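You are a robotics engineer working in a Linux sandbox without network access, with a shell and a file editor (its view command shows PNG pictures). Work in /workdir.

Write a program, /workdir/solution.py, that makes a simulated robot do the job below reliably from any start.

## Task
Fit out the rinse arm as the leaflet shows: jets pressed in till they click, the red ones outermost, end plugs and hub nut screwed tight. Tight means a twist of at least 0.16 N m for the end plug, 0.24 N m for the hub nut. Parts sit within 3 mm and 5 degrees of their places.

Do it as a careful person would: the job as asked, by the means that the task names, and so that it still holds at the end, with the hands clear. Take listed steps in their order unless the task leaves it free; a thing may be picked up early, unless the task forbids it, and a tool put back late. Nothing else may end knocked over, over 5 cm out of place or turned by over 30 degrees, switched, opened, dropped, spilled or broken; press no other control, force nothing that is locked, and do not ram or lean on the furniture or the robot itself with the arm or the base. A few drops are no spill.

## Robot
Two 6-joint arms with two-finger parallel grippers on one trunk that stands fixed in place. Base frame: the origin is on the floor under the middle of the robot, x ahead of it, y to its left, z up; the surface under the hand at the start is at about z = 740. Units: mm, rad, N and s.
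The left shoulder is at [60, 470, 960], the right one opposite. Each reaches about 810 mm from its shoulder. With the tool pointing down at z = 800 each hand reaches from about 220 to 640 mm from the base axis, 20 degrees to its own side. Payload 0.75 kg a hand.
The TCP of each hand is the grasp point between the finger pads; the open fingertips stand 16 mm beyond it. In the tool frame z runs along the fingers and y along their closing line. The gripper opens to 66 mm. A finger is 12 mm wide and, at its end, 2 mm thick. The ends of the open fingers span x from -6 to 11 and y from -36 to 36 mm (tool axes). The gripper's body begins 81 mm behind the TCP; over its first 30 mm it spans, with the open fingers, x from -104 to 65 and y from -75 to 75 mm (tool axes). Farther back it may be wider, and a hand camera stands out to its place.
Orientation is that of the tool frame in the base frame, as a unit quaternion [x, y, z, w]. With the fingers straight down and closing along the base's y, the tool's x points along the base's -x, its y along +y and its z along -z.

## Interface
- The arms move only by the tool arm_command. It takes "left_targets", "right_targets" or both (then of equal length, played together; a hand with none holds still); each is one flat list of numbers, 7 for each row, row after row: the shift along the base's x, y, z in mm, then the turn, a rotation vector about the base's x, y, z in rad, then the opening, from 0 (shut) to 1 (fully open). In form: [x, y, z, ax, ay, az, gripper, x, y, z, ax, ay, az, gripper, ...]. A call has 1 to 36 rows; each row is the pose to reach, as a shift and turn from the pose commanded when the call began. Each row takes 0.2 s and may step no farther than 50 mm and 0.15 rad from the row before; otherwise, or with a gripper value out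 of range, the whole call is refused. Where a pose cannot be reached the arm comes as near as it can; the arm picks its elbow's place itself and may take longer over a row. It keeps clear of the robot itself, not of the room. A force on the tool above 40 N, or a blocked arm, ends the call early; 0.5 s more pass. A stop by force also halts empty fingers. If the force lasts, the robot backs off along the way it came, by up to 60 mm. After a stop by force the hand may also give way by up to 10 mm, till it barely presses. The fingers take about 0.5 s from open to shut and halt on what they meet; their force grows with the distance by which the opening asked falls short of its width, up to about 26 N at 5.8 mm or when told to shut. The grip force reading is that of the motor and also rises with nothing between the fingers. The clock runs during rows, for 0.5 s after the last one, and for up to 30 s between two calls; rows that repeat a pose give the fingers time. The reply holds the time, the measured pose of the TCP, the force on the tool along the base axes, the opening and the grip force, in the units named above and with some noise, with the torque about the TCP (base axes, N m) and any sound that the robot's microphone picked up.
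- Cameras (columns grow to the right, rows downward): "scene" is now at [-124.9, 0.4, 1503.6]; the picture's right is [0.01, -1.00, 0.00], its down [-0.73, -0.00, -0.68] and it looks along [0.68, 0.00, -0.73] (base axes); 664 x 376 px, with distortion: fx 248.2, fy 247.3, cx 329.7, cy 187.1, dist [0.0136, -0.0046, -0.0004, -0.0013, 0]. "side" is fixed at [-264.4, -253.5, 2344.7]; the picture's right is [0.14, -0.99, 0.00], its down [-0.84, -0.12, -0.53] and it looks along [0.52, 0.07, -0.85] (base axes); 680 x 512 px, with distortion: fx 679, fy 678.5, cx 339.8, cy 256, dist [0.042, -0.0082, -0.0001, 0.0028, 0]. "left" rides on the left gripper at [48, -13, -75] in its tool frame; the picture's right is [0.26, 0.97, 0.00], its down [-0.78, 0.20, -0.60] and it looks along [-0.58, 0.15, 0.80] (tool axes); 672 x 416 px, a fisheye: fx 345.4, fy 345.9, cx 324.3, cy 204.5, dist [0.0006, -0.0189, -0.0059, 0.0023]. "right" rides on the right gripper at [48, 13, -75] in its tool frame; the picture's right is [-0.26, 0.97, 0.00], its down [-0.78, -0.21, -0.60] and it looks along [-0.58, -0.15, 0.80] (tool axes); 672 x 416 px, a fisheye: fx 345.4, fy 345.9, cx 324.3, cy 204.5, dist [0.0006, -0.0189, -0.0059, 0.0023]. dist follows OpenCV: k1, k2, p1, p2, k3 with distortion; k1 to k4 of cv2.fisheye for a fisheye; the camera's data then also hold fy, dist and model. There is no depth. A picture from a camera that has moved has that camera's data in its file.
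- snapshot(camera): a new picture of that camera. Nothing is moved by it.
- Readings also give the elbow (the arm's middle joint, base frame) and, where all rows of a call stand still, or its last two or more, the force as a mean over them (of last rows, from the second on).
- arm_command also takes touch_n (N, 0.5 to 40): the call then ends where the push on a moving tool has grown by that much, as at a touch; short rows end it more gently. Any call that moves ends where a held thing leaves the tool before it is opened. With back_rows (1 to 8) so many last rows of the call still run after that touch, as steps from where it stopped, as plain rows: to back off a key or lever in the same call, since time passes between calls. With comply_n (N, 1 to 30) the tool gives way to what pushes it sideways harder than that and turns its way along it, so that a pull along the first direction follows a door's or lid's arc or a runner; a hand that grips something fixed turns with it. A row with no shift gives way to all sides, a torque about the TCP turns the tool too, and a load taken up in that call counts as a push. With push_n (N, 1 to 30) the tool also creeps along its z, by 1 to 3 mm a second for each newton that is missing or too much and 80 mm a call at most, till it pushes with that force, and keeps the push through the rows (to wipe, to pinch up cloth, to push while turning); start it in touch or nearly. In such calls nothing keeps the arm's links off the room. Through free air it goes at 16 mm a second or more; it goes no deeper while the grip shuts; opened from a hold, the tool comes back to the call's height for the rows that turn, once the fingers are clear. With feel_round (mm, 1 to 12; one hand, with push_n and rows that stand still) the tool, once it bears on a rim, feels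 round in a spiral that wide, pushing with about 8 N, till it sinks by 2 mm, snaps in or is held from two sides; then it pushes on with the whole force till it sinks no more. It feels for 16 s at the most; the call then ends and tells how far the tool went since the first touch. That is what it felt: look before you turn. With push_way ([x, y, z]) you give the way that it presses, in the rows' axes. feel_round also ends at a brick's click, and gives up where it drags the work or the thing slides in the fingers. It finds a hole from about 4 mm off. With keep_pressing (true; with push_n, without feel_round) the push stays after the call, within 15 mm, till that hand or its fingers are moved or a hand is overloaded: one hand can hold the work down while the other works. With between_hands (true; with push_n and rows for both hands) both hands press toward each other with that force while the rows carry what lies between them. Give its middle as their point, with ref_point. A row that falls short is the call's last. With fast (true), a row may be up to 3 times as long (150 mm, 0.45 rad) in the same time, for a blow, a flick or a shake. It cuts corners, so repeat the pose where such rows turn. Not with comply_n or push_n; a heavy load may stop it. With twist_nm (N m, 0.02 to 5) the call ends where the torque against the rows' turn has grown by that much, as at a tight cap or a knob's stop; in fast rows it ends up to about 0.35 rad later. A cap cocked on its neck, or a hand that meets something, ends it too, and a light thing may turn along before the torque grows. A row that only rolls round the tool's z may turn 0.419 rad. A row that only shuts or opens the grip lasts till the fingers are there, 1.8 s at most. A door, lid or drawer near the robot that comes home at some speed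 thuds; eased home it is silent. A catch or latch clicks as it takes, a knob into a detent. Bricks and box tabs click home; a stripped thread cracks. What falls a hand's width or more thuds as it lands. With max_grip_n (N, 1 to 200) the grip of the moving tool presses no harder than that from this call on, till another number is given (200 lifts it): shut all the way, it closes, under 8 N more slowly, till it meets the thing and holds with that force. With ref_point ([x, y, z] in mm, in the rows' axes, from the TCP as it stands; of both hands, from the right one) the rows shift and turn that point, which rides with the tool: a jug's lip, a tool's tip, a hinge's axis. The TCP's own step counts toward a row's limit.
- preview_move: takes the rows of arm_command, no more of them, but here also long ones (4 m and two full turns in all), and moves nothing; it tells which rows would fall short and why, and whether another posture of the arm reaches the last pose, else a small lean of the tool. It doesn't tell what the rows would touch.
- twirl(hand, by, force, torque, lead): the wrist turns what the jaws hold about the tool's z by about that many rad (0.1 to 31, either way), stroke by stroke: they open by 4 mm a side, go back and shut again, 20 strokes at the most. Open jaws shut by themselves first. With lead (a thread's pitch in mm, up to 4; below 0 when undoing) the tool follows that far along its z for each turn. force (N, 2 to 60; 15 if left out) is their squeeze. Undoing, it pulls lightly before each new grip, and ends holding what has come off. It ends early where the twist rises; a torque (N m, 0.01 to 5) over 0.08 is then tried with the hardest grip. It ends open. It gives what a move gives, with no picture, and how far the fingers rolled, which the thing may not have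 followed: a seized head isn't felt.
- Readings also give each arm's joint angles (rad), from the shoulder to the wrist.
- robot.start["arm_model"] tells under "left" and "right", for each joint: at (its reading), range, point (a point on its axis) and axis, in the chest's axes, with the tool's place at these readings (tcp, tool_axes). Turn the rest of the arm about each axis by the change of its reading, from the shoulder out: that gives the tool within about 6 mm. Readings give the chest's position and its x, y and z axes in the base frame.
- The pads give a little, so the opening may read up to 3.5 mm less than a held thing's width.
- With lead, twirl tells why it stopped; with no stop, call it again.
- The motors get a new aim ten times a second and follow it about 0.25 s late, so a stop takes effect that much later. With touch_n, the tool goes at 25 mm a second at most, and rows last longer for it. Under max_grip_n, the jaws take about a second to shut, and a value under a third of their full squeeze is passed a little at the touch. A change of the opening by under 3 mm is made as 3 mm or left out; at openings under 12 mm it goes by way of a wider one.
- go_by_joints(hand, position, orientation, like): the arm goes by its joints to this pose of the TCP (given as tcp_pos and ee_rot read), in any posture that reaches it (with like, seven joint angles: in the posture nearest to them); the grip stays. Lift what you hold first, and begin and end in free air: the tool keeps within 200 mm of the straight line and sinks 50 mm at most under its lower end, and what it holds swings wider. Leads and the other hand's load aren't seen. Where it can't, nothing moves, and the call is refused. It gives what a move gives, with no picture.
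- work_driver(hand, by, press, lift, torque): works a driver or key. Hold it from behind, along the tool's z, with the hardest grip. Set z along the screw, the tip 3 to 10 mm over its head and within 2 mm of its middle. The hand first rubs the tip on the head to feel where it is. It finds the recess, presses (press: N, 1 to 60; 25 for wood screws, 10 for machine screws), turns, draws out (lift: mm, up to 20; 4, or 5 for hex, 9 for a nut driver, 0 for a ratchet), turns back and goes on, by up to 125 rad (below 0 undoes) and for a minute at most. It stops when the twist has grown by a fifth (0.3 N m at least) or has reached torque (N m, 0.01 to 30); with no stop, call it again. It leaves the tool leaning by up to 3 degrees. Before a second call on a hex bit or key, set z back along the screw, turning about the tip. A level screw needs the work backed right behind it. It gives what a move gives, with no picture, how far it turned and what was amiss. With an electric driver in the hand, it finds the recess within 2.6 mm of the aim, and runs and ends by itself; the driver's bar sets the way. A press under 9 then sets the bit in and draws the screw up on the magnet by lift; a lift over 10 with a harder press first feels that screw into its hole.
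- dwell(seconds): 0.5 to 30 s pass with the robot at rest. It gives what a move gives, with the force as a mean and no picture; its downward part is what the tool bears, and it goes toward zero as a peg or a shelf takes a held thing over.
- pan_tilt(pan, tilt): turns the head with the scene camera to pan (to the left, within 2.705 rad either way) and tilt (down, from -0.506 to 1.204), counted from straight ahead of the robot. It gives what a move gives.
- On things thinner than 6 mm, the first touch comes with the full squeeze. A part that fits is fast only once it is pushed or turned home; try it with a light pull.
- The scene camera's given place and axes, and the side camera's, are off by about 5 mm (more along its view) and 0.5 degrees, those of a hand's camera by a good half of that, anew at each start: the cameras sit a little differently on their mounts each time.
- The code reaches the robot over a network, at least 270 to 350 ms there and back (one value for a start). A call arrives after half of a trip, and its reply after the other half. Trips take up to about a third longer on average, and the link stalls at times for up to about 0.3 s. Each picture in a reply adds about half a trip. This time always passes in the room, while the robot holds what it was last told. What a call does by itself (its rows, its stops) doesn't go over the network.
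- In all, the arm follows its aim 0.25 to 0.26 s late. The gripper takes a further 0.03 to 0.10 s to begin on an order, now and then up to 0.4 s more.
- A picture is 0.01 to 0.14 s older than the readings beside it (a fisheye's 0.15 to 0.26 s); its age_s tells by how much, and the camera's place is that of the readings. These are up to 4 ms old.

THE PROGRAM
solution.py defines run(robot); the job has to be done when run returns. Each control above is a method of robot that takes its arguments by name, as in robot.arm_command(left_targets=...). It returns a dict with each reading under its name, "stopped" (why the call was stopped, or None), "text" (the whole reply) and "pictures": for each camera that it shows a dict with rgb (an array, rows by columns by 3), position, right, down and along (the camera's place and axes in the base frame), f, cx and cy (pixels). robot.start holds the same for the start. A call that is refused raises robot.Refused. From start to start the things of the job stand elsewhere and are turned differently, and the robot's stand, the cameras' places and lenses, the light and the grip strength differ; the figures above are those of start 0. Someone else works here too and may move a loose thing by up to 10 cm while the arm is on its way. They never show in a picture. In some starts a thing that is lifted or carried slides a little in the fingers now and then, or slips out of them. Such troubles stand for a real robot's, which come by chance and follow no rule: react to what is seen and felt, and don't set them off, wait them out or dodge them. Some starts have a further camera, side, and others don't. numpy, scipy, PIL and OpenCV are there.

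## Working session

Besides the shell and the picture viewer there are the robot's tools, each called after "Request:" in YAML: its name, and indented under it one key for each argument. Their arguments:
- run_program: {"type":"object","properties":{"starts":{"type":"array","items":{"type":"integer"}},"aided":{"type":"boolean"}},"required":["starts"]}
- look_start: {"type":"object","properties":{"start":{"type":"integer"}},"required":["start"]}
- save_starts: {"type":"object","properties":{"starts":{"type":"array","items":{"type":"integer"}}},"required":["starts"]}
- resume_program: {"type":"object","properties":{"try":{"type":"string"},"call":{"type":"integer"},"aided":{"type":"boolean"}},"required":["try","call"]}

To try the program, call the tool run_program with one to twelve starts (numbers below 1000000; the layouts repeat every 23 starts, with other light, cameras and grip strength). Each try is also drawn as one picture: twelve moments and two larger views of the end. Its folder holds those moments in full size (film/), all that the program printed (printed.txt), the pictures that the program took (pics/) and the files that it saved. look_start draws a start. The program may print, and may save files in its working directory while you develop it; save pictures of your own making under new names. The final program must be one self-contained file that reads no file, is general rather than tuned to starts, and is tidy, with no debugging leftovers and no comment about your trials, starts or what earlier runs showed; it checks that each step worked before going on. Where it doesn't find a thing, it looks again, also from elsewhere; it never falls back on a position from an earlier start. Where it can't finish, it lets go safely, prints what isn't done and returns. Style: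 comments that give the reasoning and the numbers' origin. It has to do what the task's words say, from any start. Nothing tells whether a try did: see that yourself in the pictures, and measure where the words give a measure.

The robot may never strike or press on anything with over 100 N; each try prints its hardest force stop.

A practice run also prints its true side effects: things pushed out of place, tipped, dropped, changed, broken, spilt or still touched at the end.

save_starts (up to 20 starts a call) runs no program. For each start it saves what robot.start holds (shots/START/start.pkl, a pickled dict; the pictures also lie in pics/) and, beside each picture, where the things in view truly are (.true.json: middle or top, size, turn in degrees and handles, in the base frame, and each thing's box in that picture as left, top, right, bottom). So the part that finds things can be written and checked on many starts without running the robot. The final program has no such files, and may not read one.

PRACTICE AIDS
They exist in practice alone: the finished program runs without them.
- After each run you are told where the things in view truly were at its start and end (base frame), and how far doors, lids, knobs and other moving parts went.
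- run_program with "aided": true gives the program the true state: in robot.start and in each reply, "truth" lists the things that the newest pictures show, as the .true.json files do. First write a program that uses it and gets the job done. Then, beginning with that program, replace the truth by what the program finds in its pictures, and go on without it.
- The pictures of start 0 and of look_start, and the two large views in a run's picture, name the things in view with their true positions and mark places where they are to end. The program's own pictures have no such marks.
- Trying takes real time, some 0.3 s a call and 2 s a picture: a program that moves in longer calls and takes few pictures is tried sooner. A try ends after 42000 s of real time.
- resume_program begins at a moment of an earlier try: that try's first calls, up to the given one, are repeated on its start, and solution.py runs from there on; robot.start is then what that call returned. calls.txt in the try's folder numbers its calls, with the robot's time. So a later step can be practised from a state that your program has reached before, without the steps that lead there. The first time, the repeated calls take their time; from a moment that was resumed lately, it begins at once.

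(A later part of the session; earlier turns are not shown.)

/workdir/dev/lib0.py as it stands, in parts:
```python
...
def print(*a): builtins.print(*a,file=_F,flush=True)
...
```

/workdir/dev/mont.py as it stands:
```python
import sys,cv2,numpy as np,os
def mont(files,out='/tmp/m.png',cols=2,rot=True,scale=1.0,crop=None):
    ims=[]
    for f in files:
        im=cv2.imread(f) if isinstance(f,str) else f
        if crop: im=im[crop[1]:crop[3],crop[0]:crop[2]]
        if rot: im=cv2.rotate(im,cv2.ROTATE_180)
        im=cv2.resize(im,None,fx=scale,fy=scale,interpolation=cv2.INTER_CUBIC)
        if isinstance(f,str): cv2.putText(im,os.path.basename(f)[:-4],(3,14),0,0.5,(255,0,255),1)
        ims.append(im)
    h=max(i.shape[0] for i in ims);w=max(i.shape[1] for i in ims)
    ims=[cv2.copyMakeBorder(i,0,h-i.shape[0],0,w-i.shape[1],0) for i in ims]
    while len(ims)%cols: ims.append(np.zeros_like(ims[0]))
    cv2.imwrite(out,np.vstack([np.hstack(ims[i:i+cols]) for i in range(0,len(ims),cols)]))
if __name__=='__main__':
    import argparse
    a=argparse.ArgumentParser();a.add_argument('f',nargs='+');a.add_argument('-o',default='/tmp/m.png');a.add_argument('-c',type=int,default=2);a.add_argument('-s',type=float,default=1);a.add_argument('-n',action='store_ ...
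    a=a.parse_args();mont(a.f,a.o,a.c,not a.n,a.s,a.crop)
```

View /tmp/m.png

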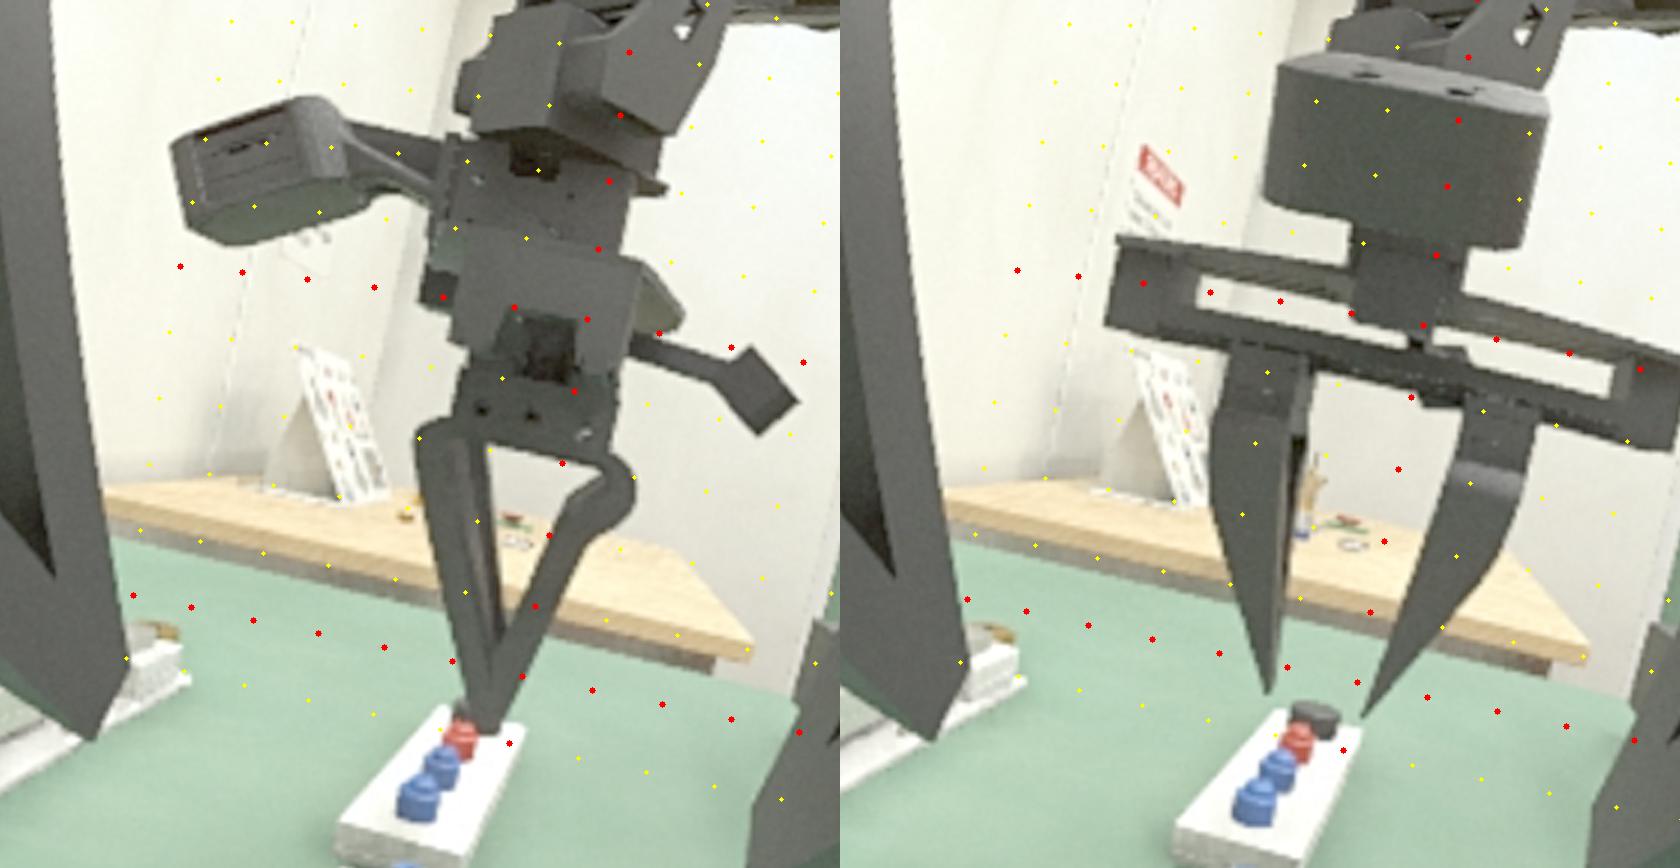

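```bash
cd /workdir/dev; cat ba.py; sed -n 1,60p fitfing.py
```

```text
from cam import *
from mont import mont
import scipy.ndimage as ndi
np.set_printoptions(precision=2,suppress=True,linewidth=200)
G0=dict(ax=585,ay=-150,ayaw=0,zt=776,y1=55,y2=95,y3=135,y4=190,rj=4.8,rp=6.5,w=18,zh=786,rh=27,rb=12.7,rs=4.8,zs=816,px=585,py=-150,pw=36,pl=232,pz=744)
def line(a,b,n):
    a=np.array(a,float);b=np.array(b,float);t=(np.arange(n)+.5)/n
    return a+t[:,None]*(b-a),np.tile((b-a)/np.linalg.norm(b-a),(n,1))
def circle(c,r,n):
    a=np.linspace(0,2*np.pi,n,endpoint=False);return np.array(c)+r*np.stack([np.cos(a),np.sin(a),0*a],-1),np.stack([-np.sin(a),np.cos(a),0*a],-1)
def model(g,things):
    F=[]
    for sg in(1,-1):
        for k in('y1','y2','y3'): F.append(('hole',*circle([0,sg*g[k],g['zt']],g['rj'],16)))
        F.append(('hole',*circle([0,sg*g['y4'],g['zt']],g['rp'],16)))
        F.append(('bar',*line([g['w'],sg*35,g['zt']],[g['w'],sg*160,g['zt']],14)))
    F.append(('hub',*circle([0,0,g['zh']],g['rh'],40)))
    F.append(('hole',*circle([0,0,g['zh']],g['rb'],24)))
    Rz=rz(g['ayaw']/100);F=[(n,P@Rz.T+[g['ax'],g['ay'],0],T@Rz.T) for n,P,T in F]
    for i,t in enumerate(things):
        c=[g[f'x{i}_'],g[f'y{i}_'],t['foot_top_z'][1]]
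        if 'rack' in t['name']:
            Rz=rz(np.radians(t['yaw'])+g[f'a{i}_']/100);cs=np.array([[100,25,0],[-100,25,0],[-100,-25,0],[100,-25,0]])@Rz.T+c
            for j in range(4): F.append(('rack',*line(cs[j],cs[(j+1)%4],[24,8][j%2])))
        else: F.append(('top',*circle(c,g[f'r{i}_'],24)))
    return np.concatenate([[n]*len(P) for n,P,T in F]),np.vstack([f[1] for f in F]),np.vstack([f[2] for f in F])
def pose(s,x): return s['pic']['position']+x[:3],Rot.from_rotvec(x[3:]/100).as_matrix()@camR(s['pic'])
def fingermask(S):
    m=np.max([cv2.GaussianBlur(s['pic']['rgb'],(0,0),1).max(2) for s in S],0)<0
    st=np.array([cv2.GaussianBlur(s['pic']['rgb'],(0,0),1).max(2) for s in S if s['o'][s['h']+'_finger_gap']>65])
    m=np.percentile(st,85,0)<85
    m=cv2.morphologyEx(m.astype(np.uint8),cv2.MORPH_CLOSE,np.ones((15,15)))
    return cv2.dilate(m,np.ones((9,9)))>0
def measure(s,x,g,things,rng):
    C,R=pose(s,x);nm,P,T=model(g,things);pic=s['pic']
    uv=proj(pic,P,C,R);d=proj(pic,P+T*.1,C,R)-uv;d/=np.linalg.norm(d,axis=1)[:,None];n=np.stack([-d[:,1],d[:,0]],1)
    out=np.cross(T,[0,0,1]);o2=proj(pic,P+out*.1,C,R)-uv;n*=np.sign((o2*n).sum(1))[:,None]
    ok=(uv[:,0]>8)&(uv[:,0]<663)&(uv[:,1]>8)&(uv[:,1]<407)&(((P-C)@R[:,2])/np.linalg.norm(P-C,axis=1)>0.5)
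    far=((C-P)*out).sum(1)<0
    ok&=~np.isin(nm,['rack','top','bar'])|far|(nm=='bar')
    ok&=np.linalg.norm(P-C,axis=1)<450
    ui=np.clip(uv,0,[671,415]).astype(int);ok&=~s['mask'][ui[:,1],ui[:,0]]
    t=np.arange(-rng-1,rng+1.01,.25);M=(uv[:,None]+t[None,:,None]*n[:,None]).astype(np.float32)
    pr=cv2.remap(s['im'],M[...,0],M[...,1],cv2.INTER_CUBIC,borderMode=cv2.BORDER_REPLICATE)
    gr=ndi.gaussian_filter1d(pr,2.5,axis=1,order=1)*4
    gm=np.linalg.norm(gr,axis=2);gm[nm=='hole']=np.maximum(gr[nm=='hole'].sum(2),0)/1.7
    w=np.exp(-.5*(t/rng)**2);j=np.argmax(gm*w,1);ok&=(j>3)&(j<len(t)-4);j=np.clip(j,1,len(t)-2);i=np.arange(len(j))
    a,b,c=gm[i,j-1],gm[i,j],gm[i,j+1];off=t[j]+.25*np.clip(.5*(a-c)/np.minimum(a-2*b+c,-1e-6),-1,1);ok&=b>12
    return ok,(uv+off[:,None]*n)[ok],n[ok]
def resid(s,x,g,things,m):
    C,R=pose(s,x);nm,P,T=model(g,things);return ((proj(s['pic'],P[m[0]],C,R)-m[1])*m[2]).sum(1)
def holes(s):
    gray=s['im'].mean(2);bg=cv2.morphologyEx(gray,cv2.MORPH_CLOSE,np.ones((45,45)))
    n,l,st,ce=cv2.connectedComponentsWithStats((gray<.45*bg).astype(np.uint8));out=[]
    for i in range(1,n):
        if 8<st[i,4]<1500 and not s['mask'][l==i].any():
            ring=cv2.dilate((l==i).astype(np.uint8),np.ones((7,7)))-cv2.dilate((l==i).astype(np.uint8),np.ones((5,5)))
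            c=s['im'][ring>0].mean(0)
            if c.min()>.75*c.max(): out.append(ce[i])
    return np.array(out).reshape(-1,2)
def solve(run,fixed=(),G0=G0):
    S=shots(run);things={}
    for s in S:
        for t in s['truth']:
            if t['name'] in('hub seal','hub cover','hub nut','bearing bush') or 'rack' in t['name']: things[t['name']]=t
    things=list(things.values());g=dict(G0)
    for k in('rs','zs','px','py','pw','pl','pz'):g.pop(k)
    for i,t in enumerate(things):
        g[f'x{i}_'],g[f'y{i}_']=t['centre'][:2]
        if 'rack' in t['name']: g[f'a{i}_']=0
        else: g[f'r{i}_']=t['size'][0]/2
    g0=dict(g);keys=[k for k in g if k not in fixed];sig=np.array([.4 if k.endswith('_') else .5 if k in('ax','ay') else .3 if k=='ayaw' else 3 for k in keys])
    for h in SH:
        Sh=[s for s in S if s['h']==h];m=fingermask(Sh)
        for s in Sh:s['mask']=m;s['im']=s['pic']['rgb'].astype(np.float32)
    S=[s for s in S if s['o'][s['h']+'_finger_gap']>65];keep=[]
    H=np.array([[585,-150+sg*g[k],g['zt']] for sg in(1,-1) for k in('y1','y2','y3','y4')])
    from scipy.optimize import least_squares
    for s in S:
        d=holes(s);best=(0,None)
        if len(d)<2: continue
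        uv=proj(s['pic'],H)
        for a in uv:
            for b in d:
                if np.linalg.norm(a-b)<40:
                    D=np.linalg.norm((uv+b-a)[:,None]-d[None],axis=2);sc=np.exp(-(D.min(1)/7)**2).sum()-np.linalg.norm(a-b)/40
                    if sc>best[0]: best=(sc,D)
        if best[0]<1.2: continue
        i=np.where(best[1].min(1)<12)[0];j=best[1].argmin(1)[i]
        s['x']=least_squares(lambda x:np.r_[(proj(s['pic'],H[i],*pose(s,x))-d[j]).ravel(),x/[4,4,4,3,3,3]],np.zeros(6),loss='soft_l1').x;keep.append(s)
    S=keep
    for it,rng in enumerate([8,6,5,4,4,3,3,2.5,2,2,2,2]):
        ng=len(keys);A=np.zeros((ng+6*len(S),)*2);b=np.zeros(len(A));allr=[]
        A[:ng,:ng]=np.diag(1/sig**2)*(1 if it>1 else 1e4);b[:ng]=-np.array([g[k]-g0[k] for k in keys])/sig**2
        Ps=[model({**g,k:g[k]+.01},things)[1] for k in keys]
        for n,s in enumerate(S):
            m=s['m']=measure(s,s['x'],g,things,rng);r=resid(s,s['x'],g,things,m);C,R=pose(s,s['x'])
            J=np.array([(((proj(s['pic'],P[m[0]],C,R)-m[1])*m[2]).sum(1)-r)/.01 for P in Ps]+[(resid(s,s['x']+e*.01,g,things,m)-r)/.01 for e in np.eye(6)]).T
            w=1/(1+(r/(rng/6))**2)**2/.35**2;idx=np.r_[np.arange(ng),ng+6*n+np.arange(6)];Hh=J.T@(J*w[:,None])
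            A[np.ix_(idx,idx)]+=Hh;b[idx]-=J.T@(w*r);s['H']=Hh[ng:,ng:]
            ii=idx[ng:];A[ii,ii]+=1/8**2;b[ii]-=s['x']/8**2;allr.append(r)
        dx=np.linalg.solve(A,b)
        for k,d in zip(keys,dx):g[k]+=d
        for n,s in enumerate(S):s['x']=s['x']+dx[ng+6*n:ng+6*n+6]
    print('med',np.median(np.abs(np.concatenate(allr))));print({k:round(float(v),2) for k,v in g.items() if not k.endswith('_') or k[0]=='r'})
    return S,g,things
if __name__=='__main__':
    for run in sys.argv[1:]:
        S,g,things=solve(run);ims=[]
        for s in S:
            sd=np.sqrt(np.diag(np.linalg.inv(s['H']+np.eye(6)/64)))
            print(s['h'][0],s['i'],s['m'][0].sum(),s['x'],sd.max().round(2))
            im=s['pic']['rgb'][:,:,::-1].copy();draw(im,proj(s['pic'],model(g,things)[1][s['m'][0]],*pose(s,s['x'])));ims.append(im)
        mont(ims[::4],cols=3,scale=.9)
        pickle.dump(([{k:s[k] for k in('h','i','q','x','H','cmd','o','prev')}|{'C':pose(s,s['x'])[0],'R':pose(s,s['x'])[1]} for s in S],g),open(f'/workdir/dev/ba_{run}.pkl','wb'))
from cam import *
from mont import mont
from fiterr import mount
import scipy.ndimage as ndi
from scipy.optimize import least_squares
np.set_printoptions(precision=2,suppress=True,linewidth=200)
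# params: tip line (xa fixed,y,z at both ends), far edge (x,y at z=14, z=-25), near-outer edge (x,y at z=14, z=-10)
def fmodel(g,gap):
    t=np.linspace(0,1,10)[:,None]
    L=[([0.5,g[0],g[1]],[7,g[2],g[3]]),([g[4],g[5],13],[g[6],g[7],-22]),([g[8],g[9],13],[g[10],g[11],-6])]
    P=np.vstack([np.array(a)*(1-t)+np.array(b)*t for a,b in L]);T=np.vstack([np.tile(np.subtract(b,a)/np.linalg.norm(np.subtract(b,a)),(10,1)) for a,b in L])
    P[:,1]+=gap/2;M=np.array([1,-1,1]);inside=np.array([5,gap/2+4,-3])
    return np.vstack([P,P*M]),np.vstack([T,T*M]),np.vstack([np.tile(inside,(30,1)),np.tile(inside*M,(30,1))])
def cam(h,x):
    mp,mR=mount(h);return mp+x[:3],Rot.from_rotvec(x[3:]/100).as_matrix()@mR
def meas(s,g,x,rng):
    P,T,I=fmodel(g,s['gap']);C,R=cam(s['h'],x);pic=s['pic']
    uv=proj(pic,P,C,R);d=proj(pic,P+T*.1,C,R)-uv;d/=np.linalg.norm(d,axis=1)[:,None];n=np.stack([-d[:,1],d[:,0]],1)
    n*=-np.sign(((proj(pic,I,C,R)-uv)*n).sum(1))[:,None]
    t=np.arange(-rng-1,rng+1.01,.25);M=(uv[:,None]+t[None,:,None]*n[:,None]).astype(np.float32)
    pr=cv2.remap(np.minimum(pic['rgb'].astype(np.float32).max(2),255),M[...,0],M[...,1],cv2.INTER_CUBIC)
    gm=ndi.gaussian_filter1d(pr,2.5,axis=1,order=1)*4;gs=gm*(ndi.shift(pr,(0,8),mode='nearest',order=0)<90)
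    j=np.argmax(gs,1);ok=(j>3)&(j<len(t)-4);j=np.clip(j,1,len(t)-2);i=np.arange(len(j))
    a,b,c=gm[i,j-1],gm[i,j],gm[i,j+1];off=t[j]+.25*np.clip(.5*(a-c)/np.minimum(a-2*b+c,-1e-6),-1,1);ok&=b>10
    return ok,(uv+off[:,None]*n)[ok],n[ok]
def res(s,g,x): return ((proj(s['pic'],fmodel(g,s['gap'])[0][s['m'][0]],*cam(s['h'],x))-s['m'][1])*s['m'][2]).sum(1)
S=[]
for st in range(23):
    d=pickle.load(open(f'../shots/{st}/start.pkl','rb'))
    for i,h in enumerate(SH): S.append(dict(h=h,pic=d['pictures'][h],gap=d[h+'_finger_gap'],k=2*st+i))
for st in(0,3):
    for s in shots(f'005_start{st}'):
        gap=s['o'][s['h']+'_finger_gap']
        if 10<gap<60:S.append(dict(h=s['h'],pic=s['pic'],gap=gap,k=2*st+(s['h']=='right')))
g=np.array([0,16,0,16,-1.7,0.2,-11,3,10,3,18,10.]);X=np.zeros((46,6));sig=np.array([1.5,1.5,1.5,.3,.3,.3])
for it,rng in enumerate([16,14,12,8,6,4,3,3,2,2,2]):
    A=np.zeros((12+276,)*2);b=np.zeros(288);rs=[]
    A[:12,:12]=np.eye(12)*.01;A[12:,12:]=np.diag(np.tile(1/sig**2,46));b[12:]=-(X/sig**2).ravel()
    for s in S:
        x=X[s['k']];s['m']=meas(s,g,x,rng);r=res(s,g,x);rs.append(r)
        J=np.array([(res(s,g+e*.01,x)-r)/.01 for e in np.eye(12)]+[(res(s,g,x+e*.01)-r)/.01 for e in np.eye(6)]).T
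        w=1/(1+(r/(rng/4))**2)/.4**2;idx=np.r_[np.arange(12),12+6*s['k']+np.arange(6)];A[np.ix_(idx,idx)]+=J.T@(J*w[:,None]);b[idx]-=J.T@(w*r)
    dx=np.linalg.solve(A,b);g+=dx[:12];X+=dx[12:].reshape(-1,6)
print(g,np.median(np.abs(np.concatenate(rs))));print(X[0::2].mean(0),X[0::2].std(0),X[1::2].mean(0),X[1::2].std(0),np.abs(X).max(0));print(X[[0,1,6,7]]);print([round(float(np.median(np.abs(r))),2) for r in rs])
ims=[]
for s in S[:2]+S[46:50]:
    im=cv2.resize((255*(s['pic']['rgb'][:,:,::-1]/255.)**.5).astype(np.uint8),None,fx=1.5,fy=1.5,interpolation=cv2.INTER_CUBIC)
    draw(im,proj(s['pic'],fmodel(g,s['gap'])[0],*cam(s['h'],X[s['k']])),s=1.5);ims.append(im[100:500,150:850])
mont(ims,cols=2,rot=False)
```

```bash
cd /workdir; P=runs/007_start0/pics; python - <<'E'
import sys;sys.path.insert(0,'dev')
from mont import *
P='runs/007_start0/pics/'
def c(f,x0,y0,w=168,h=130,s=3.3):
    im=cv2.rotate(cv2.imread(P+f),cv2.ROTATE_180)[y0:y0+h,x0:x0+w]
    return cv2.resize(im,None,fx=s,fy=s,interpolation=cv2.INTER_CUBIC)
mont([c('016_right.png',205,80),c('016_right.png',450,285),c('010_left.png',450,240),c('005_left.png',170,200),c('024_left.png',230,280),c('024_left.png',0,230)],cols=3,rot=False)
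E
```

```text
(no output)
```

View /tmp/m.png

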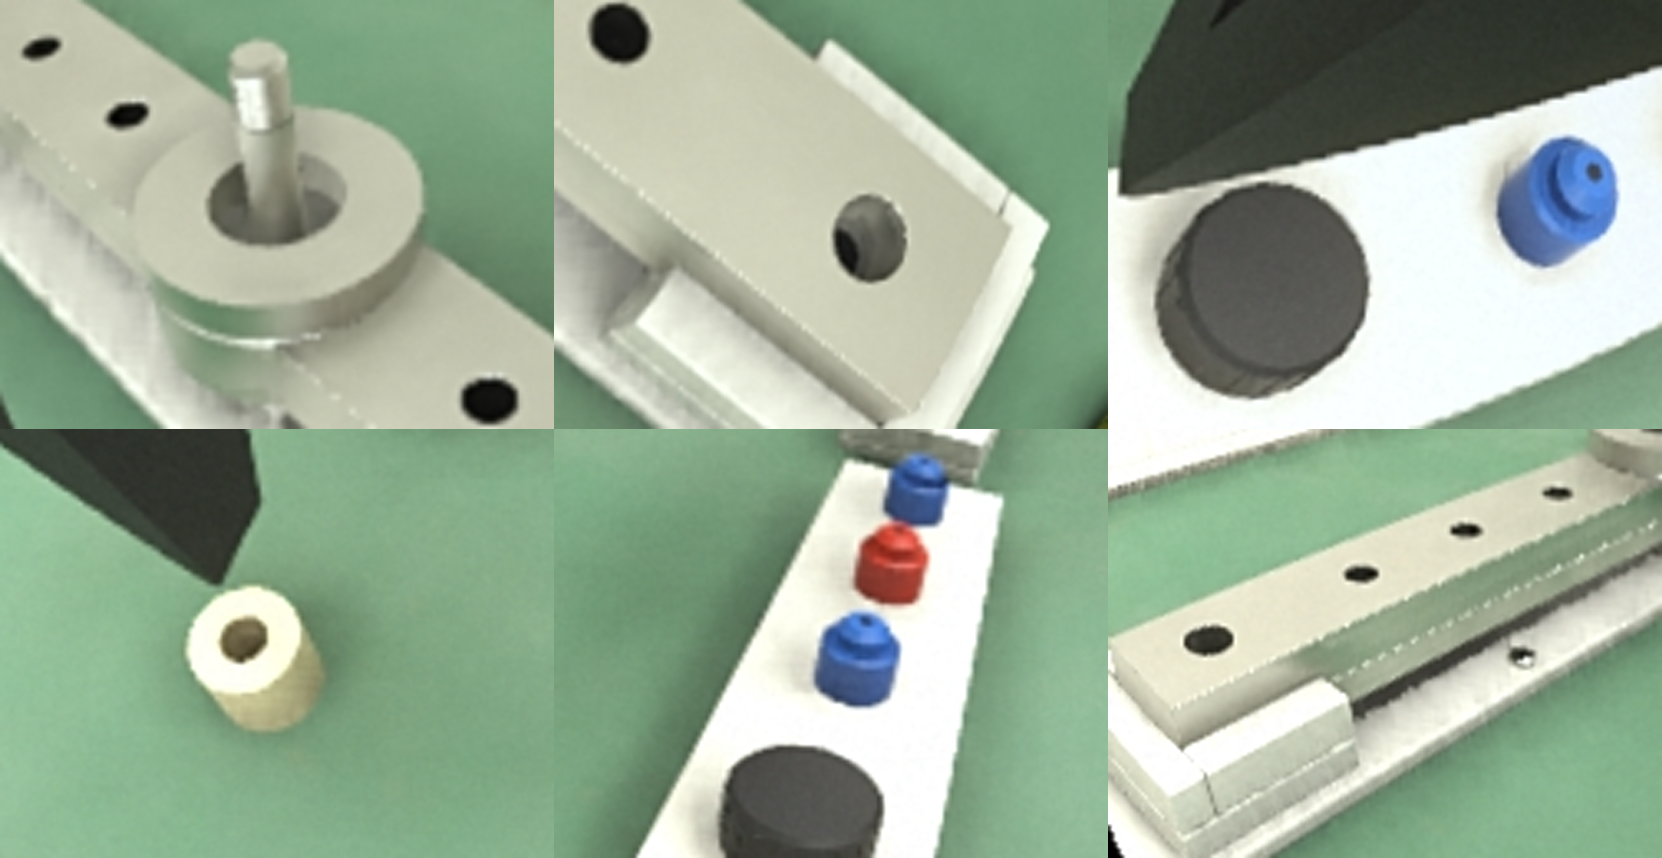

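```bash
cd /workdir/dev; head -c 700 ../shots/0/pics/000_right.true.json; echo; cat > cols.py <<'E'
import numpy as np,cv2,json,glob,collections
np.set_printoptions(precision=2,suppress=True,linewidth=200)
D=collections.defaultdict(list);G=[]
for st in range(23):
    for c in('left','right','side'):
        f=f'../shots/{st}/pics/000_{c}'
        im=cv2.imread(f+'.png')
        if im is None: continue
        im=im[...,::-1].astype(np.float32)+4
        L=np.log(im);u=L[...,0]-L[...,1];v=L[...,2]-L[...,1]
        m=(u<-.12)&(v<-.1)&(im[...,1]>70)
        g=np.median(L[m],0);G.append(np.r_[np.exp(g),np.median(u[m]),np.median(v[m]),np.percentile(u[m],[3,97])-np.median(u[m]),np.percentile(v[m],[3,97])-np.median(v[m]),np.percentile(L[...,1][m],[3,97])-g[1]])
        if c=='side':continue
        T=json.load(open(f+'.true.json'));T=T if isinstance(T,list) else T['things']
        for t in T:
            b=t.get('box') or t.get('box_px')
            if not b or 'arm' in t['name']:continue
            x,y=(b[0]+b[2])/2,(b[1]+b[3])/2;w,h=(b[2]-b[0])/2,(b[3]-b[1])/2
            k=.55 if t['name'] in('hub seal',) else .3
            P=[(x+k*w*np.cos(a),y+k*h*np.sin(a)) for a in np.arange(12)*np.pi/6]
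            P=np.clip(np.int32(np.round(P)),0,[671,415]);l=np.median(L[P[:,1],P[:,0]],0)
            D[t['name']].append([l[0]-l[1]-G[-1][3],l[2]-l[1]-G[-1][4],l[1]-g[1],l.max()-g[1]])
G=np.array(G);print(G.min(0),np.median(G,0),G.max(0),sep='\n')
for k,v in D.items():
    v=np.array(v);print(k,len(v));print(np.percentile(v,[5,25,50,75,95],0).T)
E
python cols.py; python mont.py ../shots/{1,2,4,5,8,9,11,13,17}/pics/000_right.png -c 3 -s .75
```

```text
{"time_s": 0.0, "things": [{"name": "bearing bush", "centre": [490.0, 129.0, 750.0], "size": [25.0, 25.0, 20.0], "yaw": -87.0, "tilt": 0, "foot_top_z": [740.0, 760.0], "box": [591, 84, 615, 111]}, {"name": "hub seal", "centre": [687.0, 166.0, 744.0], "size": [44.0, 44.0, 9.0], "yaw": -125.0, "tilt": 0, "foot_top_z": [740.0, 749.0]}, {"name": "hub cover", "centre": [687.0, -425.0, 744.0], "size": [50.0, 50.0, 8.0], "yaw": -95.0, "tilt": 0, "foot_top_z": [740.0, 748.0], "box": [252, 256, 282, 280]}, {"name": "red drive jet", "centre": [386.0, -105.0, 760.0], "size": [18.0, 18.0, 25.0], "yaw": -88.0, "tilt": 0, "foot_top_z": [748.0, 773.0], "box": [441, 27, 463, 48]}, {"name": "blue fan jet", "
[ 92.   114.    83.    -0.28  -0.32  -0.05   0.02  -0.06   0.02  -0.53   0.05]
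[135.5  164.   127.5   -0.21  -0.25  -0.03   0.04  -0.03   0.02  -0.24   0.09]
[190.   235.   179.    -0.14  -0.19  -0.03   0.08  -0.02   0.04  -0.16   0.49]
bearing bush 41
[[ 0.22  0.24  0.25  0.26  0.28]
 [-0.08 -0.04  0.03  0.1   0.13]
 [-0.1  -0.04  0.07  0.23  0.33]
 [-0.04  0.03  0.11  0.24  0.34]]
hub seal 29
[[ 0.53  0.62  0.67  0.73  0.84]
 [-0.78 -0.54 -0.5  -0.4  -0.28]
 [-0.66 -0.37 -0.32 -0.25 -0.11]
 [-0.08  0.01  0.12  0.19  0.37]]
red drive jet 79
[[ 0.25  1.08  1.15  1.22  1.27]
 [-0.06 -0.02 -0.    0.02  0.1 ]
 [-0.95 -0.81 -0.76 -0.69 -0.39]
 [-0.19  0.11  0.2   0.26  0.33]]
blue fan jet 161
[[-0.23 -0.19 -0.16 -0.12 -0.01]
 [ 0.6   0.67  0.68  0.71  0.75]
 [-0.6  -0.45 -0.35 -0.3  -0.22]
 [-0.14 -0.    0.08  0.13  0.23]]
end plug 83
[[ 0.23  0.25  0.26  0.27  0.28]
 [ 0.09  0.15  0.17  0.18  0.23]
 [-0.9  -0.81 -0.76 -0.66  0.28]
 [-0.88 -0.75 -0.7  -0.6   0.28]]
left jet rack 46
[[ 0.15  0.19  0.21  0.26  0.44]
 [ 0.06  0.14  0.2   0.23  0.28]
 [-1.05 -0.03  0.24  0.34  0.4 ]
 [-1.01  0.01  0.29  0.36  0.44]]
right jet rack 46
[[ 0.03  0.19  0.21  0.23  0.26]
 [ 0.03  0.16  0.2   0.22  0.27]
 [-0.2   0.05  0.24  0.32  0.41]
 [-0.15  0.05  0.27  0.36  0.45]]
hub cover 23
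[[0.21 0.24 0.25 0.26 0.27]
 [0.09 0.09 0.1  0.1  0.12]
 [0.02 0.09 0.12 0.15 0.16]
 [0.06 0.11 0.19 0.2  0.23]]
hub nut 25
[[-0.02  0.02  0.44  0.46  0.49]
 [-0.79 -0.73 -0.65 -0.    0.04]
 [-0.32 -0.17 -0.13 -0.01  0.05]
 [-0.29  0.02  0.05  0.11  0.17]][ WARN:0@0.171] global loadsave.cpp:275 findDecoder imread_('../shots/1/pics/000_side.png'): can't open/read file: check file path/integrity
[ WARN:0@0.578] global loadsave.cpp:275 findDecoder imread_('../shots/6/pics/000_side.png'): can't open/read file: check file path/integrity
[ WARN:0@1.353] global loadsave.cpp:275 findDecoder imread_('../shots/15/pics/000_side.png'): can't open/read file: check file path/integrity
[ WARN:0@1.591] global loadsave.cpp:275 findDecoder imread_('../shots/18/pics/000_side.png'): can't open/read file: check file path/integrity
[ WARN:0@1.736] global loadsave.cpp:275 findDecoder imread_('../shots/20/pics/000_side.png'): can't open/read file: check file path/integrity
```

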